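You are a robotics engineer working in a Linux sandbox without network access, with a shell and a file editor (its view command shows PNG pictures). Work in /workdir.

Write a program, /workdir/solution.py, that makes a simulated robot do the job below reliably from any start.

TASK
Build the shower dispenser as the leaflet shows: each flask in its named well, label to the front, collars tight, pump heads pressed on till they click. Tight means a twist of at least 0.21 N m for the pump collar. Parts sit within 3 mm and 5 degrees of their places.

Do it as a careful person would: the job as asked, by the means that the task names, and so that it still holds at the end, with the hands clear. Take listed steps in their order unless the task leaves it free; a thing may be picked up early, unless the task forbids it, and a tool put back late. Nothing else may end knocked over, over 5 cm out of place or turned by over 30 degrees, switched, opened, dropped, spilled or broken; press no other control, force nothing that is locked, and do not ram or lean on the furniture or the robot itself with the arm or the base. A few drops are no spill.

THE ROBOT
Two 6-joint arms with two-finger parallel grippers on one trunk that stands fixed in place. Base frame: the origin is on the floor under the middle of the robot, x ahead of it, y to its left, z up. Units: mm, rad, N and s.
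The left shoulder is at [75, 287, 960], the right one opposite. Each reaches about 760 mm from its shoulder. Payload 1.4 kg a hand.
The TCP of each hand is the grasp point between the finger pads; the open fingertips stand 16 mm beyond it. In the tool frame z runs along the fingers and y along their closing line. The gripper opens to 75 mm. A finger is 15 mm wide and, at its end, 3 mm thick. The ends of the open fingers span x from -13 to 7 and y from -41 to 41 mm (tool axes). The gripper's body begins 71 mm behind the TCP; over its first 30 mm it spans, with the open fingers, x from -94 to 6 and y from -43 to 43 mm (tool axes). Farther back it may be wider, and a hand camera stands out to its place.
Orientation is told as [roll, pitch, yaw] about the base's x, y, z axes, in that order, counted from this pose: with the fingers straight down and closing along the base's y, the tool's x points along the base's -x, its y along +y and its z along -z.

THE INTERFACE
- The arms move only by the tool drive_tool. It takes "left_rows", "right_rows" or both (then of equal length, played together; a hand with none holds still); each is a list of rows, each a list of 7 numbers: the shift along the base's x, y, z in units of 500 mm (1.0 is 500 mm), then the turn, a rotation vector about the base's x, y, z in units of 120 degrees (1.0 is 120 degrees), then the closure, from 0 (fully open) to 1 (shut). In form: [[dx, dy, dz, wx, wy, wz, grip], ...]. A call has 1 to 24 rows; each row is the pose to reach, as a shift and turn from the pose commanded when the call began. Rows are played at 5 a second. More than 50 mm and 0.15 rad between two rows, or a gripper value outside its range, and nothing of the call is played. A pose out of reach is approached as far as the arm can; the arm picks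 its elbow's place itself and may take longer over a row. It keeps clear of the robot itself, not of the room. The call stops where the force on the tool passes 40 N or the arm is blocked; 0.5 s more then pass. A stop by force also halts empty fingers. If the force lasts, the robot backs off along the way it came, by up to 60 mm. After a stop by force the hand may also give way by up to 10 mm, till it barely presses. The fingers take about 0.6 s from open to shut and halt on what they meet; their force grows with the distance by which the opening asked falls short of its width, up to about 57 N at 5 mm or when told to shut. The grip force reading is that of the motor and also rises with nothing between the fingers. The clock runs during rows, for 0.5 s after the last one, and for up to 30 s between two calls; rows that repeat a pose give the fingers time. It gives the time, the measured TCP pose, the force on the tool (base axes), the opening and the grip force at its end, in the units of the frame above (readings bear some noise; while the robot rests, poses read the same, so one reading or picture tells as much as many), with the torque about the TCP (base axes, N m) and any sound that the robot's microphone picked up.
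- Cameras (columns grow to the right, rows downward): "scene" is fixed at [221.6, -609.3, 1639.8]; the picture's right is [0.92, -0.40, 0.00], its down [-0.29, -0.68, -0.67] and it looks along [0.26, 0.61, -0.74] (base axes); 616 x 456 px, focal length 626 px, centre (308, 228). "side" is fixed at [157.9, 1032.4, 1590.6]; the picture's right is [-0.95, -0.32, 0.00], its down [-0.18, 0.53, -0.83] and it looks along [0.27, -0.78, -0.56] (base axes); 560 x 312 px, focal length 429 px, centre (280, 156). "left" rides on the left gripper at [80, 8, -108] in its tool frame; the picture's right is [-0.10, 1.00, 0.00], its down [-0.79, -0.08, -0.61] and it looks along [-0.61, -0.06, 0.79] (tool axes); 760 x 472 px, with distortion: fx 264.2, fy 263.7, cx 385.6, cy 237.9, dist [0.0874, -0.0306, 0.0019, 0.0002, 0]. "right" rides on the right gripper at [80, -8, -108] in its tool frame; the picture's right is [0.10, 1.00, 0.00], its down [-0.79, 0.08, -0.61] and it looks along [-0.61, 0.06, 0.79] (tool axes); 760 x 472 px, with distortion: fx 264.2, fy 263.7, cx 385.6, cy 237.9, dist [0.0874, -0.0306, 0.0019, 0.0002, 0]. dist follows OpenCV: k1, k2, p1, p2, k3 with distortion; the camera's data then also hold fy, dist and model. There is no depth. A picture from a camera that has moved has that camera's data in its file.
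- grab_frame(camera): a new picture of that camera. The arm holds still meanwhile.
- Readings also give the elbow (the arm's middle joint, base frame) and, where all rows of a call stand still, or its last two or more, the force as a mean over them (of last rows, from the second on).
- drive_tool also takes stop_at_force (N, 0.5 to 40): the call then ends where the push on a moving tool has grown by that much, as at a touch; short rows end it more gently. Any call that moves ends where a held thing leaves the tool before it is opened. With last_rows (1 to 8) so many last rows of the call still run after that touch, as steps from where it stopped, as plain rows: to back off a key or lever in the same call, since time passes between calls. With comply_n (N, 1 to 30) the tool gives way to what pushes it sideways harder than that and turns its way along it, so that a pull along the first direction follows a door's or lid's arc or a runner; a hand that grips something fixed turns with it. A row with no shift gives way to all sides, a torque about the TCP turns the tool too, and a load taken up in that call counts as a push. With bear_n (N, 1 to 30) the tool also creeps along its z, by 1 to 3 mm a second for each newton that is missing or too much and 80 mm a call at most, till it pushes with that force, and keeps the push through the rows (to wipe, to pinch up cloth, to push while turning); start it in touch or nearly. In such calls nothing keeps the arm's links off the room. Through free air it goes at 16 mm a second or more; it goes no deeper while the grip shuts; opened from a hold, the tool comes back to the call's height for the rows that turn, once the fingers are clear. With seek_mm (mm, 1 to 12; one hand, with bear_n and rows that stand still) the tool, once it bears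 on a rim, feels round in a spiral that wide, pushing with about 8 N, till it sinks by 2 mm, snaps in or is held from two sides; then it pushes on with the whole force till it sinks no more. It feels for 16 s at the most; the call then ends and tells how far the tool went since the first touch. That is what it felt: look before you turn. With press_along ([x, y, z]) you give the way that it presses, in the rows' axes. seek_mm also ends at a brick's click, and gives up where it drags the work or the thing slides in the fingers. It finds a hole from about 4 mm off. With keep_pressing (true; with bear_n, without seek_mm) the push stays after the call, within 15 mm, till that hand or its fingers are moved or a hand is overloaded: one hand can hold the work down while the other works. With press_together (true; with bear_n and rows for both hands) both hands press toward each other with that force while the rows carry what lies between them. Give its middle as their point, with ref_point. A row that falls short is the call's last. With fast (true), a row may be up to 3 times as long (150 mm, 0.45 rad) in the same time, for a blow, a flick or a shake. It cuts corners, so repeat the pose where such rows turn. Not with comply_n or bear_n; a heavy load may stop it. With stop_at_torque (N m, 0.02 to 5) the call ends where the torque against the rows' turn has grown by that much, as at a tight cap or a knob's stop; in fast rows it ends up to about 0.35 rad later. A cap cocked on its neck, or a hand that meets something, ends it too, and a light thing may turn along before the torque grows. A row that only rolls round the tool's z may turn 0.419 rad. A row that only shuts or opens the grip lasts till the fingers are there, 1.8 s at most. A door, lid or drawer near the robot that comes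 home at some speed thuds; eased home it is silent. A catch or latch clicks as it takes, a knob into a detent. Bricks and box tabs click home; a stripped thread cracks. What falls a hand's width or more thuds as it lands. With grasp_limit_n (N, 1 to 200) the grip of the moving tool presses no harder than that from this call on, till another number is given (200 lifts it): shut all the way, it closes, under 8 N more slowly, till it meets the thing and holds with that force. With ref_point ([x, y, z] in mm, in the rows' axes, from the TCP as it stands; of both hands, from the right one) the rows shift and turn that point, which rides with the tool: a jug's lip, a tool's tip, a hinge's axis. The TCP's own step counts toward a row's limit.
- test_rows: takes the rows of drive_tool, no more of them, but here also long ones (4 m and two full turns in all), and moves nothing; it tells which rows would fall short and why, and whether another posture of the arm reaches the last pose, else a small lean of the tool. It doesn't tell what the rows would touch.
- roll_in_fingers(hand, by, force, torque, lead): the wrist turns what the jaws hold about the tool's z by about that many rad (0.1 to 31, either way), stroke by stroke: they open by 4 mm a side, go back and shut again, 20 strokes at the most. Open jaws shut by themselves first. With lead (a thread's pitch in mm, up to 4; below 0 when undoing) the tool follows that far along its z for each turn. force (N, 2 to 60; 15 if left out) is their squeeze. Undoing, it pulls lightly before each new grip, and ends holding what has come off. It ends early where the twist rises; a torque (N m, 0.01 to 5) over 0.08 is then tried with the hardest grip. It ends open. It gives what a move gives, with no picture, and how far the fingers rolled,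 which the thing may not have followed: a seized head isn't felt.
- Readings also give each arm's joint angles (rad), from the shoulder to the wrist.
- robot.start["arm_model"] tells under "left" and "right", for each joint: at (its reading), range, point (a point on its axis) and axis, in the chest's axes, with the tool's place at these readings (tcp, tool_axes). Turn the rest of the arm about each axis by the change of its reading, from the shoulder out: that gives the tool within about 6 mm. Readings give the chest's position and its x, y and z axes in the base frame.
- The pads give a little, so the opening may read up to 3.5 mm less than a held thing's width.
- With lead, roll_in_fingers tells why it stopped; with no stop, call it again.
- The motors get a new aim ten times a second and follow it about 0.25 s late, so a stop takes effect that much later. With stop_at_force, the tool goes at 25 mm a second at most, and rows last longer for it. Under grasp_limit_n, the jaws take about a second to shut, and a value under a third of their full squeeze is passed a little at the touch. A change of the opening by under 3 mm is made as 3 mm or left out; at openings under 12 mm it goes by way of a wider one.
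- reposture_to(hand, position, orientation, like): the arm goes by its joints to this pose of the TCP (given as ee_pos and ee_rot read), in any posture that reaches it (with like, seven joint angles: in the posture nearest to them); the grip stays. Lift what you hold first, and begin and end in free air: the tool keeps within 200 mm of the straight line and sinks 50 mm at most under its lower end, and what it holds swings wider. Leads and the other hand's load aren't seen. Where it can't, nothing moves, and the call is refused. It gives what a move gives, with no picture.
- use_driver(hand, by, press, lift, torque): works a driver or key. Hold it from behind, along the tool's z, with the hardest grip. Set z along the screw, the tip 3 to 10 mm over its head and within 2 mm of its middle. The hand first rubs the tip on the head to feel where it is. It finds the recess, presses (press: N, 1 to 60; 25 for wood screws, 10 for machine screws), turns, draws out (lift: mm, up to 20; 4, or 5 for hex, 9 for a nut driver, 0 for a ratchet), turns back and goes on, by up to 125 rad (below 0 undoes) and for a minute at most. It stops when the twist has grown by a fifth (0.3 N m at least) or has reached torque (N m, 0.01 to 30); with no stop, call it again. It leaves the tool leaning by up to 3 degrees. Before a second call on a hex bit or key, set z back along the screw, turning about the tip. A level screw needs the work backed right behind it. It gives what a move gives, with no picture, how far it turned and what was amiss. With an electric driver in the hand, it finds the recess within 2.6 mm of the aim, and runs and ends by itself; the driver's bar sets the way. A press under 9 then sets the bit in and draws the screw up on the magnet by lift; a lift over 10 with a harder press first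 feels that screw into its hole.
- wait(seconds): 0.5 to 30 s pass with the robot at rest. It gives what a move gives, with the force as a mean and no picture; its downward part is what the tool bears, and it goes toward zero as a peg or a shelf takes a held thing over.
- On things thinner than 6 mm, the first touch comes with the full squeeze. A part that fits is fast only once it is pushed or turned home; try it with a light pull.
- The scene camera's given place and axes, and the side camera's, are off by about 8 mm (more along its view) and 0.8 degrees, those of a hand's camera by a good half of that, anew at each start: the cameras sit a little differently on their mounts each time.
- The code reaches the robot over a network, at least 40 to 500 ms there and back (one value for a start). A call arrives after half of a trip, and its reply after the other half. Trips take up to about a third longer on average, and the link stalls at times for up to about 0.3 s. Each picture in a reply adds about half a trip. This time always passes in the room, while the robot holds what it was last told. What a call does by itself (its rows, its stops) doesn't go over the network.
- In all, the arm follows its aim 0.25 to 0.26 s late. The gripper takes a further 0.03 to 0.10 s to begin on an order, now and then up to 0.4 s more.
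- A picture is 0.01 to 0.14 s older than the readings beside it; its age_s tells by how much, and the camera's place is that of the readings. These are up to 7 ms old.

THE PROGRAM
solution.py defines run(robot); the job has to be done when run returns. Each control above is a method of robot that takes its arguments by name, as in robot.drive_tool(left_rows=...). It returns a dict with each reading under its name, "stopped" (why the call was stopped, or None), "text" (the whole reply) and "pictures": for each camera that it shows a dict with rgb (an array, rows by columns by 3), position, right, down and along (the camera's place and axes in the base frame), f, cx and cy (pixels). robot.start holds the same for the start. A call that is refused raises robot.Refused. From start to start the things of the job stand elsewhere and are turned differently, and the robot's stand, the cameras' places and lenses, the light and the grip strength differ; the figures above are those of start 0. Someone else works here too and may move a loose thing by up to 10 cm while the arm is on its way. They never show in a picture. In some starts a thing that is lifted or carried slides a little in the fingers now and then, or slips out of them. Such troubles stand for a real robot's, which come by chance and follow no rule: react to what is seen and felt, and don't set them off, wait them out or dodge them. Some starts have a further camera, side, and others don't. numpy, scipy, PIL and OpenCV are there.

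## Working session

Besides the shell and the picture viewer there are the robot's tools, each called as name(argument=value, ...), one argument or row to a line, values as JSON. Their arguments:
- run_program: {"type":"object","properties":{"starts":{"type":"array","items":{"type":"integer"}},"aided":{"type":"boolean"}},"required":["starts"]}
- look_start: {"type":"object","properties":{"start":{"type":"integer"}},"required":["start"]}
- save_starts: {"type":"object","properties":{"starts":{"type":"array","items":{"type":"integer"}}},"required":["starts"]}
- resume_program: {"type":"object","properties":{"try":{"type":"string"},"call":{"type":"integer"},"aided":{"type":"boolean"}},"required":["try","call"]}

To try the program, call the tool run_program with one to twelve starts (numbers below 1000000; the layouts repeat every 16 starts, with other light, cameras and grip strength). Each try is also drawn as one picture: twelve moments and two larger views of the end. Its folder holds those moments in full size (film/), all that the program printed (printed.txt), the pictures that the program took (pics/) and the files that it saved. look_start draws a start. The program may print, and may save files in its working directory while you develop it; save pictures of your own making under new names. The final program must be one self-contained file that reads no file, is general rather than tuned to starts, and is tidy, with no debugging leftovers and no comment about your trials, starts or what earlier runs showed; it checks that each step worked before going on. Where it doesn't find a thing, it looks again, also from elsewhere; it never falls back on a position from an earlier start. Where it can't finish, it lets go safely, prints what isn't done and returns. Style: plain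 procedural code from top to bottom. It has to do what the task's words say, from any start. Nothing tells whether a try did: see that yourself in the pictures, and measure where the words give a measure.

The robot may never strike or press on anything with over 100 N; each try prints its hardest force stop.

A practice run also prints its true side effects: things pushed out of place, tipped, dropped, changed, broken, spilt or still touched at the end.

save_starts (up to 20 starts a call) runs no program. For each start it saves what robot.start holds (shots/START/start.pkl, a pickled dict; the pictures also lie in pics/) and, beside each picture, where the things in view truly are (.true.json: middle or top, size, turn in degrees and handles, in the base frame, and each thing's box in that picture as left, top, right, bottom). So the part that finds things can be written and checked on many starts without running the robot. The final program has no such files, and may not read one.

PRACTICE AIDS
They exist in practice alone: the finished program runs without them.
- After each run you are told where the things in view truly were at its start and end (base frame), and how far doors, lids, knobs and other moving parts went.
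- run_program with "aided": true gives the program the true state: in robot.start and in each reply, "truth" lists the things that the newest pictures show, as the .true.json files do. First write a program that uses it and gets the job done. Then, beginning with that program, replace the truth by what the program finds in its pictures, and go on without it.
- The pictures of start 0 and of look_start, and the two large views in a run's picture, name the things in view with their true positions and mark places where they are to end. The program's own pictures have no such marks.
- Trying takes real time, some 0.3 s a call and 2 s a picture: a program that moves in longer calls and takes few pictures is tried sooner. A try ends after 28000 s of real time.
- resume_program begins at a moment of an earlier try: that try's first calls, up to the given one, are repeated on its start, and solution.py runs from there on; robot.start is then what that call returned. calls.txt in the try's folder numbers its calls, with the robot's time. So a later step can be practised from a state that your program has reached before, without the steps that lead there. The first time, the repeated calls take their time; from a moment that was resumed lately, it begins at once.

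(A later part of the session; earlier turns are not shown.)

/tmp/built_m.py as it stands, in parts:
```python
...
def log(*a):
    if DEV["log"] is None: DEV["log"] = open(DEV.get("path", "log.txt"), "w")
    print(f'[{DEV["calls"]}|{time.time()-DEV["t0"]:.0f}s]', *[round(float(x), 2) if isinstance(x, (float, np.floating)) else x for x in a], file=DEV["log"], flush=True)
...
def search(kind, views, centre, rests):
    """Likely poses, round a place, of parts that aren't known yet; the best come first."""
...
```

run_program(
  starts=[36,37,40,42,43,44,45,46,47,48,49,50],
)

```text
start 36: the program ran to its end; ended at 982 s after 598 calls; force stops 0; side effects: none; picture: runs/019_start36/film.png
truly, at the start (base frame, mm): shampoo flask middle [477.0, 276.0, 811.0], turned -88.0 degrees; pump stem middle [474.0, -114.0, 818.0], turned -88.0 degrees; conditioner flask middle [570.0, 334.0, 811.0], turned -88.0 degrees; pump stem middle [542.0, -112.0, 818.0], turned -88.0 degrees; shower gel flask middle [474.0, 386.0, 811.0], turned -88.0 degrees; pump stem middle [610.0, -110.0, 818.0], turned -88.0 degrees; pump collar middle [476.0, -179.0, 763.0], turned -88.0 degrees; pump head middle [492.0, -270.0, 766.0], turned 16.0 degrees; pump collar middle [544.0, -177.0, 763.0], turned -88.0 degrees; pump head middle [549.0, -242.0, 766.0], turned -88.0 degrees; pump collar middle [612.0, -175.0, 763.0], turned -88.0 degrees; pump head middle [646.0, -238.0, 766.0], turned 167.0 degrees; dispenser holder middle [505.0, 77.0, 772.0], turned -88.0 degrees; dispenser kit board middle [547.0, 78.0, 766.0], turned -88.0 degrees
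truly, at the end (base frame, mm): shampoo flask middle [505.0, 156.0, 819.0], turned -90.0 degrees; pump stem middle [505.0, 156.0, 847.0], turned -61.0 degrees; conditioner flask middle [507.0, 76.0, 819.0], turned -90.0 degrees; pump stem middle [509.0, -3.0, 847.0], turned -75.0 degrees; shower gel flask middle [509.0, -3.0, 819.0], turned -90.0 degrees; pump stem middle [507.0, 77.0, 847.0], turned -60.0 degrees; pump collar middle [505.0, 156.0, 873.0], turned -83.0 degrees; pump head middle [496.0, 76.0, 912.0], turned -89.0 degrees; pump collar middle [507.0, 76.0, 873.0], turned -81.0 degrees; pump head middle [494.0, 156.0, 911.0], turned -88.0 degrees; pump collar middle [509.0, -3.0, 873.0], turned -83.0 degrees; pump head middle [498.0, -3.0, 912.0], turned -88.0 degrees; dispenser holder middle [505.0, 77.0, 772.0], turned -89.0 degrees; dispenser kit board middle [547.0, 78.0, 766.0], turned -88.0 degrees
The dispenser is built.

start 37: the program ran to its end; ended at 1135 s after 668 calls; force stops 0; side effects: none; picture: runs/019_start37/film.png
truly, at the start (base frame, mm): shampoo flask middle [504.0, 269.0, 811.0], turned -81.0 degrees; pump stem middle [465.0, -118.0, 818.0], turned -96.0 degrees; conditioner flask middle [622.0, 312.0, 811.0], turned -96.0 degrees; pump stem middle [532.0, -125.0, 818.0], turned -96.0 degrees; shower gel flask middle [534.0, 378.0, 811.0], turned -96.0 degrees; pump stem middle [600.0, -133.0, 818.0], turned -96.0 degrees; pump collar middle [458.0, -182.0, 763.0], turned -96.0 degrees; pump head middle [454.0, -247.0, 766.0], turned -96.0 degrees; pump collar middle [525.0, -190.0, 763.0], turned -96.0 degrees; pump head middle [521.0, -255.0, 766.0], turned -96.0 degrees; pump collar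 middle [593.0, -198.0, 763.0], turned -96.0 degrees; pump head middle [589.0, -263.0, 766.0], turned -96.0 degrees; dispenser holder middle [522.0, 67.0, 772.0], turned -96.0 degrees; dispenser kit board middle [564.0, 62.0, 766.0], turned -96.0 degrees
truly, at the end (base frame, mm): shampoo flask middle [533.0, 146.0, 819.0], turned -97.0 degrees; pump stem middle [532.0, 147.0, 847.0], turned -80.0 degrees; conditioner flask middle [525.0, 67.0, 819.0], turned -96.0 degrees; pump stem middle [524.0, 67.0, 847.0], turned -85.0 degrees; shower gel flask middle [515.0, -13.0, 819.0], turned -98.0 degrees; pump stem middle [514.0, -12.0, 847.0], turned -84.0 degrees; pump collar middle [533.0, 146.0, 873.0], turned -88.0 degrees; pump head middle [521.0, 148.0, 912.0], turned -96.0 degrees; pump collar middle [525.0, 67.0, 873.0], turned -73.0 degrees; pump head middle [503.0, -11.0, 912.0], turned -96.0 degrees; pump collar middle [515.0, -13.0, 873.0], turned -92.0 degrees; pump head middle [513.0, 68.0, 911.0], turned -96.0 degrees; dispenser holder middle [522.0, 67.0, 772.0], turned -96.0 degrees
The dispenser is built.

start 40: the program ran to its end; ended at 912 s after 584 calls; force stops 0; side effects: none; picture: runs/019_start40/film.png
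truly, at the start (base frame, mm): shampoo flask middle [466.0, 220.0, 811.0], turned -88.0 degrees; pump stem middle [464.0, -170.0, 818.0], turned -88.0 degrees; conditioner flask middle [560.0, 277.0, 811.0], turned -88.0 degrees; pump stem middle [532.0, -168.0, 818.0], turned -88.0 degrees; shower gel flask middle [444.0, 313.0, 811.0], turned -143.0 degrees; pump stem middle [600.0, -167.0, 818.0], turned -88.0 degrees; pump collar middle [483.0, -234.0, 763.0], turned -116.0 degrees; pump head middle [471.0, -300.0, 766.0], turned -88.0 degrees; pump collar middle [534.0, -233.0, 763.0], turned -88.0 degrees; pump head middle [539.0, -298.0, 766.0], turned -88.0 degrees; pump collar middle [593.0, -216.0, 763.0], turned -160.0 degrees; pump head middle [607.0, -296.0, 766.0], turned -88.0 degrees; dispenser holder middle [495.0, 21.0, 772.0], turned -88.0 degrees; dispenser kit board middle [537.0, 22.0, 766.0], turned -88.0 degrees
truly, at the end (base frame, mm): shampoo flask middle [494.0, 100.0, 819.0], turned -90.0 degrees; pump stem middle [495.0, 100.0, 847.0], turned -56.0 degrees; conditioner flask middle [497.0, 21.0, 819.0], turned -89.0 degrees; pump stem middle [498.0, 21.0, 847.0], turned -74.0 degrees; shower gel flask middle [498.0, -60.0, 819.0], turned -90.0 degrees; pump stem middle [499.0, -60.0, 847.0], turned -76.0 degrees; pump collar middle [494.0, 100.0, 873.0], turned -98.0 degrees; pump head middle [487.0, -60.0, 912.0], turned -89.0 degrees; pump collar middle [497.0, 21.0, 873.0], turned -81.0 degrees; pump head middle [486.0, 20.0, 912.0], turned -87.0 degrees; pump collar middle [498.0, -60.0, 873.0], turned 158.0 degrees; pump head middle [483.0, 100.0, 912.0], turned -88.0 degrees; dispenser holder middle [495.0, 20.0, 772.0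], turned -89.0 degrees
The dispenser is built.

start 42: the program ran to its end; ended at 1011 s after 605 calls; force stops 0; side effects: none; picture: runs/019_start42/film.png
truly, at the start (base frame, mm): shampoo flask middle [472.0, 254.0, 811.0], turned -88.0 degrees; pump stem middle [474.0, -136.0, 818.0], turned -88.0 degrees; conditioner flask middle [565.0, 312.0, 811.0], turned -88.0 degrees; pump stem middle [542.0, -134.0, 818.0], turned -88.0 degrees; shower gel flask middle [474.0, 380.0, 811.0], turned 67.0 degrees; pump stem middle [610.0, -131.0, 818.0], turned -88.0 degrees; pump collar middle [476.0, -201.0, 763.0], turned -88.0 degrees; pump head middle [482.0, -266.0, 766.0], turned -88.0 degrees; pump collar middle [533.0, -190.0, 763.0], turned -68.0 degrees; pump head middle [550.0, -264.0, 766.0], turned -88.0 degrees; pump collar middle [629.0, -199.0, 763.0], turned -95.0 degrees; pump head middle [618.0, -261.0, 766.0], turned -88.0 degrees; dispenser holder middle [503.0, 55.0, 772.0], turned -88.0 degrees; dispenser kit board middle [545.0, 56.0, 766.0], turned -88.0 degrees
truly, at the end (base frame, mm): shampoo flask middle [502.0, 134.0, 819.0], turned -88.0 degrees; pump stem middle [502.0, 135.0, 847.0], turned -59.0 degrees; conditioner flask middle [505.0, 55.0, 819.0], turned -90.0 degrees; pump stem middle [508.0, -26.0, 847.0], turned -73.0 degrees; shower gel flask middle [508.0, -25.0, 819.0], turned -90.0 degrees; pump stem middle [505.0, 55.0, 847.0], turned -75.0 degrees; pump collar middle [502.0, 134.0, 873.0], turned -81.0 degrees; pump head middle [493.0, 54.0, 911.0], turned -87.0 degrees; pump collar middle [505.0, 55.0, 873.0], turned -78.0 degrees; pump head middle [497.0, -26.0, 912.0], turned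 -88.0 degrees; pump collar middle [507.0, -25.0, 873.0], turned -90.0 degrees; pump head middle [491.0, 135.0, 911.0], turned -89.0 degrees; dispenser holder middle [503.0, 55.0, 772.0], turned -88.0 degrees; dispenser kit board middle [545.0, 56.0, 766.0], turned -88.0 degrees
The dispenser is built.

start 43: the program ran to its end; ended at 877 s after 571 calls; force stops 0; side effects: none; picture: runs/019_start43/film.png
truly, at the start (base frame, mm): shampoo flask middle [509.0, 276.0, 811.0], turned -96.0 degrees; pump stem middle [458.0, -111.0, 818.0], turned -96.0 degrees; conditioner flask middle [609.0, 322.0, 811.0], turned -96.0 degrees; pump stem middle [526.0, -117.0, 818.0], turned -96.0 degrees; shower gel flask middle [520.0, 386.0, 811.0], turned -96.0 degrees; pump stem middle [593.0, -124.0, 818.0], turned -96.0 degrees; pump collar middle [452.0, -175.0, 763.0], turned -96.0 degrees; pump head middle [449.0, -240.0, 766.0], turned -96.0 degrees; pump collar middle [519.0, -182.0, 763.0], turned -96.0 degrees; pump head middle [514.0, -256.0, 766.0], turned -163.0 degrees; pump collar middle [579.0, -173.0, 763.0], turned -133.0 degrees; pump head middle [584.0, -254.0, 766.0], turned -96.0 degrees; dispenser holder middle [512.0, 75.0, 772.0], turned -96.0 degrees; dispenser kit board middle [554.0, 71.0, 766.0], turned -96.0 degrees
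truly, at the end (base frame, mm): shampoo flask middle [523.0, 154.0, 819.0], turned -96.0 degrees; pump stem middle [523.0, 154.0, 847.0], turned -88.0 degrees; conditioner flask middle [515.0, 75.0, 819.0], turned -97.0 degrees; pump stem middle [515.0, 74.0, 847.0], turned -77.0 degrees; shower gel flask middle [507.0, -5.0, 819.0], turned -96.0 degrees; pump stem middle [508.0, -6.0, 847.0], turned -81.0 degrees; pump collar middle [515.0, 75.0, 873.0], turned -89.0 degrees; pump head middle [511.0, 156.0, 911.0], turned -95.0 degrees; pump collar middle [523.0, 154.0, 873.0], turned -91.0 degrees; pump head middle [496.0, -4.0, 911.0], turned -99.0 degrees; pump collar middle [507.0, -5.0, 873.0], turned -171.0 degrees; pump head middle [503.0, 75.0, 911.0], turned -96.0 degrees; dispenser holder middle [512.0, 75.0, 772.0], turned -96.0 degrees; dispenser kit board middle [554.0, 71.0, 766.0], turned -96.0 degrees
The dispenser is built.

start 44: the program ran to its end; ended at 985 s after 643 calls; force stops 1, the hardest at 44 N; side effects: none; picture: runs/019_start44/film.png
truly, at the start (base frame, mm): shampoo flask middle [468.0, 253.0, 811.0], turned -87.0 degrees; pump stem middle [476.0, -137.0, 818.0], turned -87.0 degrees; conditioner flask middle [560.0, 313.0, 811.0], turned -87.0 degrees; pump stem middle [544.0, -133.0, 818.0], turned -87.0 degrees; shower gel flask middle [462.0, 363.0, 811.0], turned -87.0 degrees; pump stem middle [612.0, -129.0, 818.0], turned -87.0 degrees; pump collar middle [480.0, -202.0, 763.0], turned -87.0 degrees; pump head middle [494.0, -266.0, 766.0], turned 23.0 degrees; pump collar middle [548.0, -198.0, 763.0], turned -87.0 degrees; pump head middle [555.0, -263.0, 766.0], turned -87.0 degrees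; pump collar middle [616.0, -194.0, 763.0], turned -87.0 degrees; pump head middle [622.0, -259.0, 766.0], turned -87.0 degrees; dispenser holder middle [502.0, 55.0, 772.0], turned -87.0 degrees; dispenser kit board middle [544.0, 57.0, 766.0], turned -87.0 degrees
truly, at the end (base frame, mm): shampoo flask middle [500.0, 135.0, 819.0], turned -88.0 degrees; pump stem middle [500.0, 135.0, 847.0], turned -56.0 degrees; conditioner flask middle [505.0, 54.0, 819.0], turned -87.0 degrees; pump stem middle [508.0, -25.0, 847.0], turned -72.0 degrees; shower gel flask middle [508.0, -25.0, 819.0], turned -89.0 degrees; pump stem middle [505.0, 54.0, 847.0], turned -70.0 degrees; pump collar middle [505.0, 54.0, 873.0], turned -123.0 degrees; pump head middle [496.0, -25.0, 912.0], turned -88.0 degrees; pump collar middle [500.0, 135.0, 873.0], turned -78.0 degrees; pump head middle [494.0, 53.0, 912.0], turned -85.0 degrees; pump collar middle [508.0, -25.0, 873.0], turned -81.0 degrees; pump head middle [488.0, 134.0, 911.0], turned -86.0 degrees; dispenser holder middle [502.0, 55.0, 772.0], turned -87.0 degrees
The dispenser is built.

start 45: the program ran to its end; ended at 982 s after 647 calls; force stops 0; side effects: none; picture: runs/019_start45/film.png
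truly, at the start (base frame, mm): shampoo flask middle [489.0, 176.0, 811.0], turned 96.0 degrees; pump stem middle [443.0, -192.0, 818.0], turned -96.0 degrees; conditioner flask middle [596.0, 239.0, 811.0], turned -96.0 degrees; pump stem middle [510.0, -199.0, 818.0], turned -96.0 degrees; shower gel flask middle [507.0, 304.0, 811.0], turned -96.0 degrees; pump stem middle [578.0, -206.0, 818.0], turned -96.0 degrees; pump collar middle [451.0, -272.0, 763.0], turned 105.0 degrees; pump head middle [433.0, -322.0, 766.0], turned -96.0 degrees; pump collar middle [504.0, -264.0, 763.0], turned -96.0 degrees; pump head middle [500.0, -329.0, 766.0], turned -96.0 degrees; pump collar middle [571.0, -271.0, 763.0], turned -96.0 degrees; pump head middle [571.0, -346.0, 766.0], turned -160.0 degrees; dispenser holder middle [498.0, -7.0, 772.0], turned -96.0 degrees; dispenser kit board middle [540.0, -11.0, 766.0], turned -96.0 degrees
truly, at the end (base frame, mm): shampoo flask middle [509.0, 73.0, 819.0], turned -97.0 degrees; pump stem middle [492.0, -87.0, 847.0], turned -77.0 degrees; conditioner flask middle [501.0, -8.0, 819.0], turned -96.0 degrees; pump stem middle [501.0, -8.0, 847.0], turned -71.0 degrees; shower gel flask middle [492.0, -87.0, 819.0], turned -98.0 degrees; pump stem middle [510.0, 73.0, 847.0], turned -66.0 degrees; pump collar middle [492.0, -87.0, 873.0], turned 65.0 degrees; pump head middle [498.0, 74.0, 911.0], turned -97.0 degrees; pump collar middle [509.0, 73.0, 873.0], turned -50.0 degrees; pump head middle [490.0, -7.0, 912.0], turned -95.0 degrees; pump collar middle [501.0, -8.0, 873.0], turned -72.0 degrees; pump head middle [481.0, -85.0, 912.0], turned -97.0 degrees; dispenser holder middle [499.0, -7.0, 772.0], turned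 -96.0 degrees; dispenser kit board middle [540.0, -11.0, 766.0], turned -96.0 degrees
The dispenser is built.

start 46: the program ran to its end; ended at 958 s after 580 calls; force stops 0; side effects: none; picture: runs/019_start46/film.png
truly, at the start (base frame, mm): shampoo flask middle [496.0, 231.0, 811.0], turned 168.0 degrees; pump stem middle [456.0, -151.0, 818.0], turned -97.0 degrees; conditioner flask middle [633.0, 263.0, 811.0], turned 138.0 degrees; pump stem middle [523.0, -159.0, 818.0], turned -97.0 degrees; shower gel flask middle [521.0, 351.0, 811.0], turned -166.0 degrees; pump stem middle [591.0, -167.0, 818.0], turned -97.0 degrees; pump collar middle [466.0, -228.0, 763.0], turned 95.0 degrees; pump head middle [444.0, -280.0, 766.0], turned -97.0 degrees; pump collar middle [516.0, -223.0, 763.0], turned -97.0 degrees; pump head middle [511.0, -288.0, 766.0], turned -97.0 degrees; pump collar middle [583.0, -231.0, 763.0], turned -97.0 degrees; pump head middle [579.0, -296.0, 766.0], turned -97.0 degrees; dispenser holder middle [514.0, 34.0, 772.0], turned -97.0 degrees; dispenser kit board middle [556.0, 29.0, 766.0], turned -97.0 degrees
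truly, at the end (base frame, mm): shampoo flask middle [525.0, 113.0, 819.0], turned -99.0 degrees; pump stem middle [526.0, 113.0, 847.0], turned -78.0 degrees; conditioner flask middle [516.0, 33.0, 819.0], turned -98.0 degrees; pump stem middle [507.0, -46.0, 847.0], turned -93.0 degrees; shower gel flask middle [506.0, -46.0, 819.0], turned -99.0 degrees; pump stem middle [516.0, 33.0, 847.0], turned -68.0 degrees; pump collar middle [506.0, -46.0, 873.0], turned 57.0 degrees; pump head middle [514.0, 115.0, 911.0], turned -97.0 degrees; pump collar middle [525.0, 113.0, 873.0], turned -76.0 degrees; pump head middle [504.0, 34.0, 912.0], turned -97.0 degrees; pump collar middle [516.0, 33.0, 873.0], turned -91.0 degrees; pump head middle [495.0, -45.0, 912.0], turned -98.0 degrees; dispenser holder middle [514.0, 34.0, 772.0], turned -97.0 degrees
The dispenser is built.

start 47: the program ran to its end; ended at 877 s after 570 calls; force stops 0; side effects: none; picture: runs/019_start47/film.png
truly, at the start (base frame, mm): shampoo flask middle [442.0, 286.0, 811.0], turned -85.0 degrees; pump stem middle [465.0, -104.0, 818.0], turned -85.0 degrees; conditioner flask middle [531.0, 349.0, 811.0], turned -85.0 degrees; pump stem middle [533.0, -97.0, 818.0], turned -85.0 degrees; shower gel flask middle [444.0, 388.0, 811.0], turned -108.0 degrees; pump stem middle [601.0, -91.0, 818.0], turned -85.0 degrees; pump collar middle [471.0, -168.0, 763.0], turned -85.0 degrees; pump head middle [481.0, -233.0, 766.0], turned -85.0 degrees; pump collar middle [539.0, -162.0, 763.0], turned -85.0 degrees; pump head middle [548.0, -226.0, 766.0], turned -85.0 degrees; pump collar middle [622.0, -168.0, 763.0], turned -50.0 degrees; pump head middle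 [616.0, -220.0, 766.0], turned -85.0 degrees; dispenser holder middle [483.0, 89.0, 772.0], turned -85.0 degrees; dispenser kit board middle [525.0, 93.0, 766.0], turned -85.0 degrees
truly, at the end (base frame, mm): shampoo flask middle [478.0, 168.0, 819.0], turned -86.0 degrees; pump stem middle [478.0, 169.0, 847.0], turned -65.0 degrees; conditioner flask middle [485.0, 89.0, 819.0], turned -86.0 degrees; pump stem middle [493.0, 9.0, 847.0], turned -67.0 degrees; shower gel flask middle [492.0, 9.0, 819.0], turned -87.0 degrees; pump stem middle [486.0, 88.0, 847.0], turned -58.0 degrees; pump collar middle [478.0, 168.0, 873.0], turned -81.0 degrees; pump head middle [467.0, 168.0, 911.0], turned -85.0 degrees; pump collar middle [485.0, 89.0, 873.0], turned -77.0 degrees; pump head middle [474.0, 87.0, 912.0], turned -84.0 degrees; pump collar middle [492.0, 9.0, 873.0], turned 1.0 degrees; pump head middle [481.0, 8.0, 912.0], turned -85.0 degrees; dispenser holder middle [483.0, 89.0, 772.0], turned -85.0 degrees; dispenser kit board middle [525.0, 93.0, 766.0], turned -85.0 degrees
The dispenser is built.

start 48: the program ran to its end; ended at 1010 s after 549 calls; force stops 0; side effects: none; picture: runs/019_start48/film.png
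truly, at the start (base frame, mm): shampoo flask middle [465.0, 266.0, 811.0], turned -16.0 degrees; pump stem middle [474.0, -126.0, 818.0], turned -90.0 degrees; conditioner flask middle [580.0, 319.0, 811.0], turned -90.0 degrees; pump stem middle [542.0, -126.0, 818.0], turned -90.0 degrees; shower gel flask middle [485.0, 374.0, 811.0], turned -90.0 degrees; pump stem middle [610.0, -125.0, 818.0], turned -90.0 degrees; pump collar middle [474.0, -191.0, 763.0], turned -90.0 degrees; pump head middle [478.0, -256.0, 766.0], turned -90.0 degrees; pump collar middle [542.0, -191.0, 763.0], turned -90.0 degrees; pump head middle [546.0, -256.0, 766.0], turned -90.0 degrees; pump collar middle [610.0, -190.0, 763.0], turned -90.0 degrees; pump head middle [614.0, -255.0, 766.0], turned -90.0 degrees; dispenser holder middle [509.0, 64.0, 772.0], turned -90.0 degrees; dispenser kit board middle [551.0, 64.0, 766.0], turned -90.0 degrees
truly, at the end (base frame, mm): shampoo flask middle [511.0, 144.0, 819.0], turned -91.0 degrees; pump stem middle [511.0, 145.0, 847.0], turned -76.0 degrees; conditioner flask middle [511.0, 64.0, 819.0], turned -92.0 degrees; pump stem middle [511.0, -15.0, 847.0], turned -78.0 degrees; shower gel flask middle [511.0, -16.0, 819.0], turned -92.0 degrees; pump stem middle [512.0, 64.0, 847.0], turned -62.0 degrees; pump collar middle [511.0, 144.0, 873.0], turned -69.0 degrees; pump head middle [500.0, 145.0, 912.0], turned -90.0 degrees; pump collar middle [511.0, 64.0, 873.0], turned -83.0 degrees; pump head middle [500.0, -15.0, 912.0], turned -90.0 degrees; pump collar middle [511.0, -16.0, 873.0], turned -84.0 degrees; pump head middle [500.0, 64.0, 912.0], turned -89.0 degrees; dispenser holder middle [509.0, 64.0, 772.0],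 turned -90.0 degrees; dispenser kit board middle [551.0, 64.0, 766.0], turned -90.0 degrees
The dispenser is built.

start 49: the program ran to its end; ended at 1055 s after 580 calls; force stops 0; side effects: none; picture: runs/019_start49/film.png
truly, at the start (base frame, mm): shampoo flask middle [487.0, 262.0, 811.0], turned -67.0 degrees; pump stem middle [479.0, -120.0, 818.0], turned -92.0 degrees; conditioner flask middle [619.0, 324.0, 811.0], turned -115.0 degrees; pump stem middle [547.0, -122.0, 818.0], turned -92.0 degrees; shower gel flask middle [508.0, 380.0, 811.0], turned -92.0 degrees; pump stem middle [615.0, -124.0, 818.0], turned -92.0 degrees; pump collar middle [477.0, -185.0, 763.0], turned -92.0 degrees; pump head middle [478.0, -250.0, 766.0], turned -92.0 degrees; pump collar middle [545.0, -187.0, 763.0], turned -92.0 degrees; pump head middle [546.0, -252.0, 766.0], turned -92.0 degrees; pump collar middle [593.0, -188.0, 763.0], turned -15.0 degrees; pump head middle [614.0, -254.0, 766.0], turned -92.0 degrees; dispenser holder middle [521.0, 69.0, 772.0], turned -92.0 degrees; dispenser kit board middle [563.0, 68.0, 766.0], turned -92.0 degrees
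truly, at the end (base frame, mm): shampoo flask middle [526.0, 149.0, 819.0], turned -93.0 degrees; pump stem middle [527.0, 150.0, 847.0], turned -77.0 degrees; conditioner flask middle [523.0, 69.0, 819.0], turned -94.0 degrees; pump stem middle [524.0, 69.0, 847.0], turned -65.0 degrees; shower gel flask middle [521.0, -11.0, 819.0], turned -93.0 degrees; pump stem middle [521.0, -10.0, 847.0], turned -84.0 degrees; pump collar middle [526.0, 149.0, 873.0], turned -85.0 degrees; pump head middle [515.0, 150.0, 911.0], turned -92.0 degrees; pump collar middle [523.0, 69.0, 873.0], turned -70.0 degrees; pump head middle [512.0, 69.0, 911.0], turned -92.0 degrees; pump collar middle [521.0, -11.0, 873.0], turned -7.0 degrees; pump head middle [509.0, -10.0, 911.0], turned -91.0 degrees; dispenser holder middle [521.0, 69.0, 772.0], turned -92.0 degrees; dispenser kit board middle [563.0, 68.0, 766.0], turned -92.0 degrees
The dispenser is built.

start 50: the program ran to its end; ended at 867 s after 561 calls; force stops 0; side effects: none; picture: runs/019_start50/film.png
truly, at the start (base frame, mm): shampoo flask middle [502.0, 291.0, 811.0], turned -95.0 degrees; pump stem middle [456.0, -97.0, 818.0], turned -95.0 degrees; conditioner flask middle [602.0, 338.0, 811.0], turned -95.0 degrees; pump stem middle [524.0, -102.0, 818.0], turned -95.0 degrees; shower gel flask middle [512.0, 400.0, 811.0], turned -95.0 degrees; pump stem middle [592.0, -108.0, 818.0], turned -95.0 degrees; pump collar middle [451.0, -161.0, 763.0], turned -95.0 degrees; pump head middle [449.0, -226.0, 766.0], turned -95.0 degrees; pump collar middle [519.0, -167.0, 763.0], turned -95.0 degrees; pump head middle [517.0, -232.0, 766.0], turned -95.0 degrees; pump collar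 middle [586.0, -173.0, 763.0], turned -95.0 degrees; pump head middle [584.0, -238.0, 766.0], turned -95.0 degrees; dispenser holder middle [508.0, 90.0, 772.0], turned -95.0 degrees; dispenser kit board middle [550.0, 86.0, 766.0], turned -95.0 degrees
truly, at the end (base frame, mm): shampoo flask middle [517.0, 169.0, 819.0], turned -97.0 degrees; pump stem middle [517.0, 169.0, 847.0], turned -82.0 degrees; conditioner flask middle [510.0, 89.0, 819.0], turned -96.0 degrees; pump stem middle [510.0, 90.0, 847.0], turned -75.0 degrees; shower gel flask middle [503.0, 10.0, 819.0], turned -96.0 degrees; pump stem middle [503.0, 9.0, 847.0], turned -83.0 degrees; pump collar middle [517.0, 169.0, 873.0], turned -87.0 degrees; pump head middle [505.0, 170.0, 912.0], turned -95.0 degrees; pump collar middle [510.0, 89.0, 873.0], turned -73.0 degrees; pump head middle [499.0, 91.0, 912.0], turned -95.0 degrees; pump collar middle [503.0, 10.0, 873.0], turned -73.0 degrees; pump head middle [492.0, 10.0, 912.0], turned -95.0 degrees; dispenser holder middle [508.0, 90.0, 772.0], turned -95.0 degrees; dispenser kit board middle [550.0, 86.0, 766.0], turned -95.0 degrees
The dispenser is built.
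```

```bash
cd /workdir; for s in 36 37 40 42 43 44 45 46 47 48 49 50; do echo "== $s"; grep -E "TROUBLE|LOST|TURN" runs/019_start$s/log.txt | cut -c1-170; done
```

```text
== 36
[494|2384s] TURN right head 1 104.64 0.02 to [ -85. -258.    0.] -0.0 0.0
[546|2686s] TURN right head 1 -104.65 0.01 to [ -50. -460.  -12.] -120.0 0.0
== 37
[542|2656s] TROUBLE the right hand stopped short (stopped in row 6 (right hand): the held thing left the tool; the commanded pose is now the measured one)
[543|2657s] LOST head []
[585|2914s] TURN right head 3 67.51 179.96 to [ -77.88 -270.33   18.65] -28.82 101.0
[612|3094s] TURN right head 1 -100.58 74.63 to [ -50. -460.  -12.] -0.0 0.0
== 40
== 42
[72|393s] TURN left flask 1 154.85 0.05 to [-60. 305.   0.] 90.0 0.0
== 43
== 44
[86|445s] TROUBLE the left hand stopped short (stopped in row 1 (left hand): the force on the tool passed its limit at 44 N (the readings are from after the stop); the co
[185|740s] TROUBLE the right hand stopped short (stopped in row 7 (right hand): the held thing left the tool; the commanded pose is now the measured one)
[186|742s] LOST stem []
== 45
[66|365s] TURN left flask 1 -167.94 0.05 to [-60. 195.   0.] -90.0 0.0
[222|792s] TROUBLE the right hand stopped short (stopped in row 7 (right hand): the held thing left the tool; the commanded pose is now the measured one)
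[223|794s] LOST collar []
== 46
[70|401s] TURN left flask 1 -125.28 0.06 to [-60. 250.   0.] -30.0 0.0
== 47
== 48
== 49
== 50
```

View /workdir/runs/019_start44/film.png

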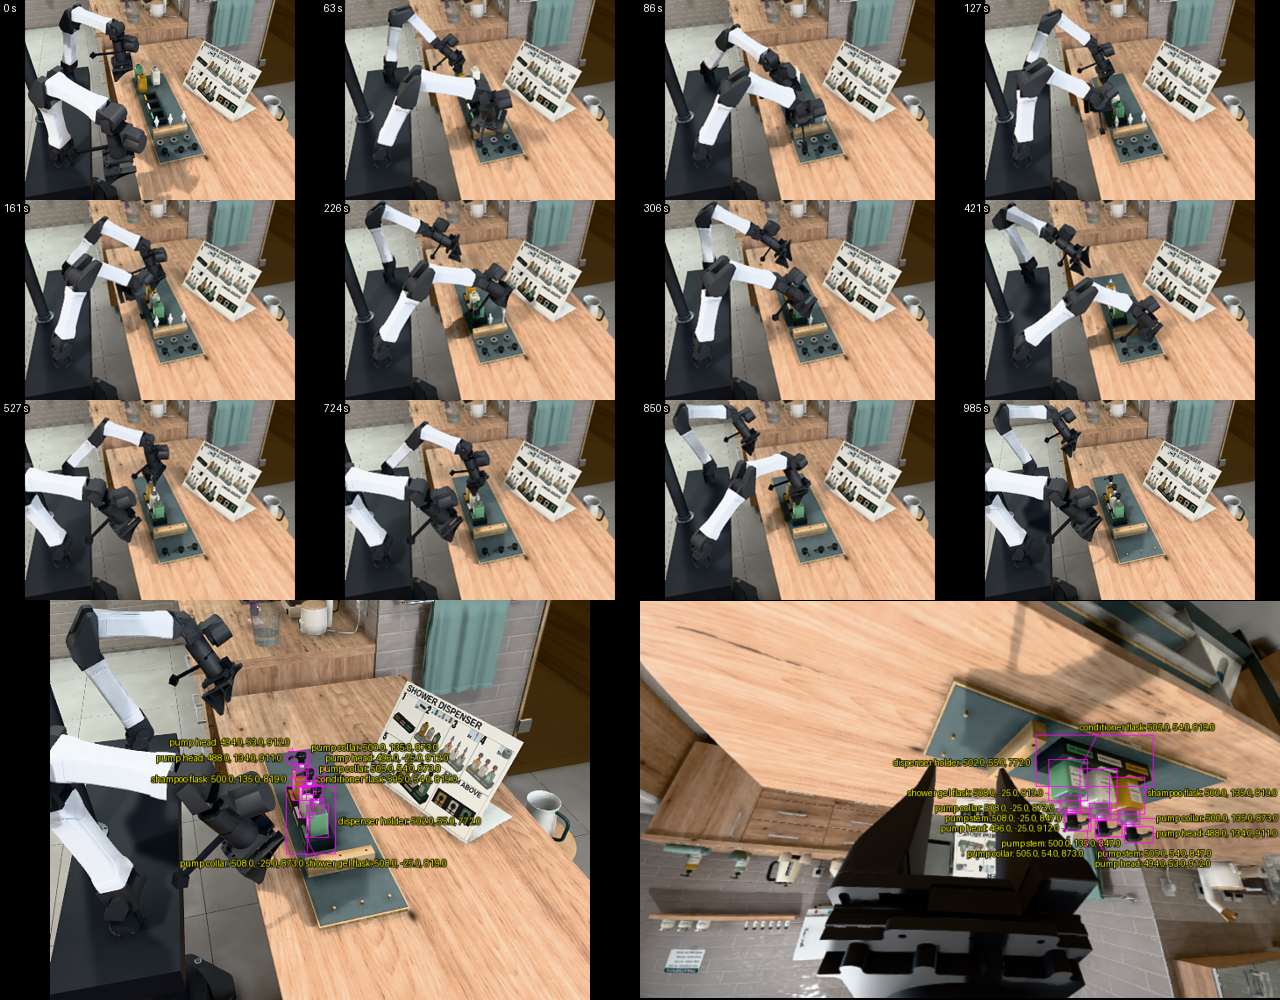

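```bash
cd /workdir && cat dev/seg; dev/seg 019_start44 72 112 "cal|ink" | cut -c1-200
```

```text
#!/bin/bash
# seg RUN_START from to [grep -v pattern]
awk -F'[][|]' -v a=$2 -v b=$3 '$2>=a && $2<=b' /workdir/runs/$1/log.txt | grep -vE "${4:- cal | ink }" | /workdir/dev/lg
[72] l 1 [-62.6 200.3 76.4] -0.4 20.3 lag [0.1 -0.7 1.8 -0.1] F [-2.6,0,-0.3] Tz -0.01 w 67.3 0 
[73] l 1 [-65.1 201.4 74.3] -0.3 20 lag [-0.9 0.3 -0 -0.3] F [-0.3,0.1,-0.1] Tz 0.02 w 67.3 0 
[74] l 1 [-62.6 201.2 77.3] 0 20 lag [0.6 1.2 1.1 -0] F [0.1,-0.7,-1.1] Tz 0 w 67.3 0 
[75] l 1 [-64.4 199.8 75.2] -0.1 19.9 lag [0.4 0.7 0.2 0.1] F [1.3,0.8,0.3] Tz -0.01 w 67.3 0 
[76] l 1 [-64.8 200.3 75.2] 0 20.2 lag [-0.1 1.2 0.2 0.1] F [0.6,0,0.2] Tz 0.01 w 48.3 34 
[77] l 7 [-66.9 201 124] 0 19.7 lag [-1.9 0.5 -1 -0] F [0.6,-0.2,-0.1] Tz -0.03 w 48.6 30 
[77] watch right [-40 80 61] 65.17 15 300 18
[78] r 3 [-152.9 -52.5 142.6] 82.9 54.9 lag [-1.4 -1.7 0.1 -0.1] F [1.1,0.8,0.8] Tz 0.02 w 75 0 
[79] l 8 [-40.1 79.3 140.2] -0.2 20.6 lag [-1.7 -0.2 10 -0.3] F [-1.5,-0.1,17.2] Tz -0.02 w 48.6 30 
[81] fit#25 flask [32,33] dx [1.5 -0.2 0 -0.1 -2.3 0] -> [-36.6 79.1 66.9 -3.2 -0.1 -0.3] 0.32
[82] l 1 [-37.1 80.3 136.1] -0 18.6 lag [1.7 0.4 6.9 -0.2] F [-5.1,0.9,26.8] Tz 0.05 w 48.6 29 
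[84] fit#26 flask [34,35] dx [0.7 0.1 -7.1 0 -1.7 -0] -> [-34.6 78.8 60.3 -3.5 -0 -0.3] 0.35
[85] l 1 [-34.4 79.3 138.7] 0.2 17.3 lag [3 -0.7 7.4 0] F [-7,2.2,34.5] Tz 0.05 w 48.6 31 
[86] l 1 [-30.4 78.2 148.4] 0.1 18.4 lag [10.5 -2.3 24.2 0] F [-0.7,-0.8,16.2] Tz 0.01 w 48.6 31 @1: the force on the tool passed its limit at 44 N (the readings are from after the stop) ['stops so fa
[86] TROUBLE the left hand stopped short (@1: the force on the tool passed its limit 44 N (the readings are from after the stop))
[87] watch right [-40 80 61] 65.15 15 260 36
[88] r 3 [-177.3 -18.5 130.7] 100.9 54.8 lag [0.6 -2.8 -1 -0.4] F [-2.3,-1,-0.9] Tz -0.03 w 75 0 ['stops so far: 1,the hardest at 44 N']
[89] l 1 [-31.6 77.8 145.3] 0 17.8 lag [6.2 -2.2 8.9 -0.2] F [-3.1,0.8,25] Tz 0.02 w 48.6 30 ['stops so far: 1,the hardest at 44 N']
[91] fit#27 flask [36,37] dx [-1.8 0.3 -6.6 0.2 1.9 -0.1] -> [-33.3 77.7 54.7 0.3 0.6 -0.1] 0.27
[91] fit#28 flask [36,37] dx [-3 0.2 -20.8 0.1 2.4 -0.1] -> [-34.1 77.4 40.5 0.8 0.6 -0.1] 0.38
[92] l 1 [-33.5 77.1 146.7] 0.2 19.3 lag [5.2 -2.8 -10.4 -0] F [1.5,0.6,10] Tz -0.03 w 48.6 30 ['stops so far: 1,the hardest at 44 N']
[94] fit#29 flask [38,39] dx [-0.3 0.5 0.6 0.3 0.1 -0.1] -> [-34.1 77.8 39.7 -0.5 0.4 0.3] 0.45
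[95] l 1 [-52.5 85.1 146.3] 0.4 14.7 lag [-14.9 4.4 -9.4 0.1] F [-1.2,0.4,-1.2] Tz 0.01 w 48.6 30 ['stops so far: 1,the hardest at 44 N']
[97] fit#30 flask [40,41] dx [1.5 0.6 -0.6 0.4 -1 -0.1] -> [-62.2 89.5 41.4 3.3 -1.9 -0] 0.43
[98] l 2 [-38.9 80.2 153.6] 0.6 17.2 lag [-0.9 0.2 1.6 0.3] F [-1.4,1.5,-1.8] Tz 0.01 w 48.6 30 ['stops so far: 1,the hardest at 44 N']
[100] fit#31 flask [42,43] dx [-0.6 0.5 0.7 0.3 0.3 -0.1] -> [-42.8 78.9 52 0.6 -0.2 -0.1] 0.42
[101] l 1 [-39.2 79.5 146.4] 0.4 17.8 lag [-2.3 -0.4 0.6 0.2] F [2.1,-1.5,-0.7] Tz 0.03 w 48.6 31 ['stops so far: 1,the hardest at 44 N']
[102] l 1 [-36.5 80.1 147.7] 0.5 18 lag [-0.9 -0.2 0.9 0.3] F [-2.4,-0.1,-0.5] Tz 0.01 w 48.6 30 ['stops so far: 1,the hardest at 44 N']
[103] l 1 [-37.9 81.2 146.2] 0.5 17.7 lag [-1 1 -0.2 0.3] F [-3.4,1,-1.3] Tz -0.01 w 48.6 30 ['stops so far: 1,the hardest at 44 N']
[104] l 1 [-36.8 79.7 148.1] 0.4 17.9 lag [0.1 0.8 0.5 0.3] F [-1.1,1.7,-0.1] Tz -0.01 w 48.6 30 ['stops so far: 1,the hardest at 44 N']
[105] l 1 [-38 79.9 146.8] 0.4 17.7 lag [-0 0.6 -0 0.2] F [0.7,0.2,-0.1] Tz -0.06 w 48.6 30 ['stops so far: 1,the hardest at 44 N']
[106] l 3 [-38.4 79.6 133.2] 0.4 17.8 lag [-0.5 0.2 0.8 0.1] F [-2.8,0.4,-0.3] Tz -0.03 w 48.6 30 ['stops so far: 1,the hardest at 44 N']
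[106] stage 22 [-0.4 -0.4 22.9]
[107] l 4 [-38.3 79.5 111.1] 0.4 17.8 lag [-0.9 -0.3 1.6 0] F [1.9,-2.1,2.4] Tz 0.01 w 48.6 30 ['stops so far: 1,the hardest at 44 N']
[107] stage 0 [-0.4 -0.6 0.8]
[108] l 1 [-38.2 80.7 110.5] 0.5 17.7 lag [1.9 0.4 1.5 0.1] F [-1,-0.4,0.8] Tz 0 w 48.6 30 ['stops so far: 1,the hardest at 44 N']
[108] LEFT 0.14 [-40 80]
[109] l 1 [-38.6 80.7 111] 0.5 17.7 lag [-0.4 0 0.5 0] F [1,-0.5,0.6] Tz -0.02 w 48.6 30 ['stops so far: 1,the hardest at 44 N']
[110] l 1 [-39.5 81.9 109.9] 0.5 17.6 lag [-1.4 1.1 -0.7 0] F [1.4,-0.6,-0.7] Tz 0.03 w 61.6 0 ['stops so far: 1,the hardest at 44 N']
[111] l 6 [-60.5 84.4 175.5] 0.2 17.6 lag [0.1 2.1 -1.1 -0.3] F [-0.6,1.3,-0.9] Tz -0.01 w 61.6 0 ['stops so far: 1,the hardest at 44 N']
```

```bash
cd /workdir && for s in 36 37 40 42 43 44 45 46 47 48 49 50; do echo -n "$s: "; grep -E "TWIST|stroke \(" runs/019_start$s/log.txt | sed -E 's/.*TWIST \[(.*)\]/\1/; s/.*stroke \([^,]*, (.*)\)/| \1/' | awk '{ if ($1=="|") printf " %s", $0; else printf " %s", $NF }'; echo; done
```

```text
36:  | 'left', 15, 40, -80 0.02 0.15 0.14 0.34 | 'left', 20, 30, -90 0.24 0.44 | 'right', 30, 85, -25 0.3 0.31
37:  | 'left', 20, 45, -65 0.25 0.33 | 'left', 25, 30, -65 0.23 0.25 0.23 0.32 | 'right', 30, 90, -15 0.26 0.46
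40:  | 'left', 15, 35, -85 0.02 0.22 0.18 0.09 0.21 0.23 0.33 | 'left', 25, 25, -95 0.25 0.41 | 'right', 15, 90, -30 0.29 0.45
42:  | 'left', 15, 40, -80 0.2 0.44 | 'left', 20, 30, -90 0.18 0.43 | 'right', 25, 85, -25 0.06 0.2 0.21 0.19 0.3 0.4
43:  | 'left', 15, 50, -70 0.09 0.45 | 'left', 15, 35, -80 0.11 0.42 | 'left', 30, 25, -85 0.42
44:  | 'left', 15, 35, -85 0.42 | 'left', 20, 20, -85 0.32 | 'right', 25, 80, -30 0.25 0.4
45:  | 'left', 20, 40, -80 0.32 | 'right', 25, 95, -15 0.22 0.26 0.29 0.3 0.27 0.15 0.26 0.15 0.13 0.34 | 'right', 15, 95, -25 0.06 0.51
46:  | 'left', 15, 45, -75 0.32 | 'left', 25, 35, -85 0.26 0.31 | 'right', 25, 95, -25 0.1 0.2 0.19 0.35
47:  | 'left', 15, 40, -80 0.04 0.14 0.18 0.17 0.35 | 'left', 15, 30, -90 0.36 | 'left', 25, 20, -95 0.12 0.37
48:  | 'left', 15, 40, -80 0.05 0.5 | 'left', 15, 30, -90 0.24 0.53 | 'right', 25, 85, -25 0.37
49:  | 'left', 15, 45, -75 0.16 0.26 0.13 0.08 0.2 0.16 0.41 | 'left', 20, 25, -80 0.11 0.24 0.22 0.29 0.35 | 'right', 35, 85, -20 0.27 0.39
50:  | 'left', 15, 50, -70 -0.02 0.31 | 'left', 15, 40, -80 0.15 0.44 | 'left', 25, 20, -80 0.23 0.39
```

```bash
cd /workdir && cat > dev/tw.py <<'E'
import sys,re,glob
for d in sorted(glob.glob('/workdir/runs/%s_start*'%sys.argv[1])):
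    if sys.argv[2:] and d.split('start')[1] not in sys.argv[2:]: continue
    L=open(d+'/log.txt').read().split('\n'); out=''
    for i,l in enumerate(L):
        m=re.search(r'az (\S+) ln \S+ lag \[(.*?)\] F \[(.*?)\] Tz (\S+) w (\S+) (\S+)',l)
        if 'stroke (' in l: out+='\n  '+l.split(',',1)[1].replace(' ','')[1:-1]+': '
        if 'STROKE' in l: z=float(l.split('STROKE')[1].split()[0]); out+='.' if z>111.6 else ' z%.1f'%z
        if m and ('torque' in l.split('Tz')[1] or 'TWIST' in L[i+1]):
            out+=' %s%.0f/%.0f/%s'%('!' if 'TWIST' not in L[i+1] else '',float(m[1]),float(m[2].split()[-1]),m[4].replace('0.','.'))
    print(d.split('/')[-1],out)
E
python dev/tw.py 019 | cut -c1-260
```

```text
019_start36 
  left',15,40,-80: ......... z111.0 !22/102/-.14 18/1/.02 14/2/.15 8/2/.14 5/3/.34
  left',20,30,-90: ........ z111.0 z110.3 !10/99/-.01 6/2/.24 2/3/.44
  right',30,85,-25: .......... !-23/2/.03 -26/2/.3. !83/108/.01 80/2/.31
019_start37 
  left',20,45,-65: ......... z111.6 !-57/8/-.1 -60/2/.25 -65/2/.33
  left',25,30,-65: ........... z110.8 !-16/49/-.24 -18/2/.23 -22/3/.25 -28/3/.23 -32/3/.32
  right',30,90,-15: ........... !42/56/.0 38/2/.26 34/2/.46
019_start40 
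  left',15,35,-85: ......... z111.1 !20/105/-.14 16/1/.02 12/2/.22 7/2/.18 2/1/.09 -3/2/.21 z110.6 !27/112/.02 24/1/.23 20/2/.33
  left',25,25,-95: ........ z111.2 z110.3 !8/103/.02 5/1/.25 1/2/.41
  right',15,90,-30: .......... !69/98/-.06 65/2/.29 61/3/.45
019_start42 
  left',15,40,-80: ......... z110.7 !9/89/.01 6/2/.2 2/3/.44
  left',20,30,-90: ........ z111.0 z110.4 !12/102/-.01 8/1/.18 5/2/.43
  right',25,85,-25: .......... !-15/10/-.07 -19/1/.06 -23/2/.2 -28/2/.21. !84/109/.01 80/0/.19 76/2/.3 72/2/.4
019_start43 
  left',15,50,-70: ......... z110.9 !39/109/-.05 34/0/.09 31/3/.45
  left',15,35,-80: ........ z111.3 z110.7 !-25/55/.0 -29/1/.11 -32/3/.42
  left',30,25,-85: ......... z110.8 !-80/5/.01 -83/2/.42
019_start44 
  left',15,35,-85: ......... z110.5 !10/94/-.02 7/2/.42
  left',20,20,-85: ......... z111.4 z110.3 !-35/50/-.03 -38/2/.32
  right',25,80,-30: .......... !-24/6/-.03 -28/2/.25 -32/2/.4
019_start45 
  left',20,40,-80: ......... z111.1 !12/92/.03 8/2/.32
  right',25,95,-15: .......... !-10/4/.0 -14/2/.22 -19/2/.26 z111.2 !81/96/-.01 78/2/.29 72/1/.3 67/1/.27 61/0/.15 57/1/.26 z111.5 !92/107/.01 88/1/.15 83/1/.13 79/2/.34
  right',15,95,-25: .......... !73/98/-.12 69/0/.06 67/4/.51
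019_start46 
  left',15,45,-75: ......... z111.3 !22/97/-.01 19/2/.32
  left',25,35,-85: ........ z111.0 z110.1 !33/118/-.02 30/2/.26 25/2/.31
  right',25,95,-25: ......... z111.3 !80/105/.02 76/1/.1 72/1/.2 66/1/.19 63/2/.35
019_start47 
  left',15,40,-80: ......... z111.3 !24/104/-.17 20/1/.04 16/2/.14 11/2/.18 7/2/.17 3/3/.35
  left',15,30,-90: ........ z111.2 z110.2 !9/99/.04 6/2/.36
  left',25,20,-95: ........ z111.3 z110.6 !-35/60/-.08 -40/0/.12 -42/2/.37
019_start48 
  left',15,40,-80: ......... z110.6 !24/104/-.08 20/0/.05 17/3/.5
  left',15,30,-90: ........ z111.4 z110.5 !11/100/.04 7/1/.24 4/3/.53
  right',25,85,-25: .......... !-23/2/.03 -26/2/.37
019_start49 
  left',15,45,-75: ......... z110.8 !32/107/.0 28/1/.16 23/2/.26 17/0/.13 12/0/.08 8/1/.2 z110.6 !42/117/.02 38/1/.16 35/2/.41
  left',20,25,-80: ......... z111.5 z110.5 !-16/64/-.01 -21/1/.11 -25/2/.24 -30/1/.22 -34/2/.29 -39/2/.35
  right',35,85,-20: ........... !30/50/-.07 26/2/.27 23/3/.39
019_start50 
  left',15,50,-70: ......... z111.0 !33/103/-.09 29/0/-.02 26/2/.31
  left',15,40,-80: ........ z111.2 z110.2 !23/102/.04 19/1/.15 16/3/.44
  left',25,20,-80: .......... z110.5 !-74/6/-.07 -78/1/.23 -82/2/.39
```

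```bash
cd /workdir && ls -d runs/00[89]* runs/010*; cat dev/x3.py | head -60; grep -c . runs/009*/log.txt
```

```text
runs/008_start9
runs/009_start9
runs/010_start9
def tc(word):
    return [t for t in true_parts(word) if abs(t[0][1])<130]
def run(robot):
    robot=Spy(robot)
    try:
        restore(robot,'/workdir/runs/007_start9/cp_81.pkl'); u=S['unit']['conditioner']; c=u['collar']
        hand,lean,first,last=choose_stroke(c); other=OTHER[hand]
        centre=c['pose'][:3,3].copy()
        G=lambda h:at(*centre)@grip_pose('collar',h,lean)
        park(other); travel(hand,G(first)@at(0,0,-50)); set_jaws(hand,45); settle(hand,G(first)@at(0,0,-5),2)
        refit(c,[look(hand)],[1,1,1,.1,.1,.1])
        for k in range(8):
            settle(hand,G(first),1.2); set_jaws(hand,0,10)
            base=tool_pose(hand); mid=apply(base@inv(grip_pose('collar',0,lean)),(0,0,0)); log('mid',mid,tc('collar'),tc('flask'),tc('holder'))
            for h in np.linspace(first,last,5)[1:]:
                h0=yaw_of(tool_pose(hand)); centre[2]=apply(tool_pose(hand)@inv(grip_pose('collar',0,lean)),(0,0,0))[2]
                bear(hand,[G(a) for a in np.linspace(h0,h,7)[1:]],(0,0,-1.5,0,0,0),30)
                log(S['reading'][hand+'_ft_torque'],tc('collar'))
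            bear(hand,[tool_pose(hand)]); set_jaws(hand,43)
            centre[2]=tc('collar')[0][0][2]-11
            bear(hand,[G(a) for a in np.linspace(last,first,19)[1:]],step=30)
        checkpoint('screwed')
    finally: robot.save()
168
```

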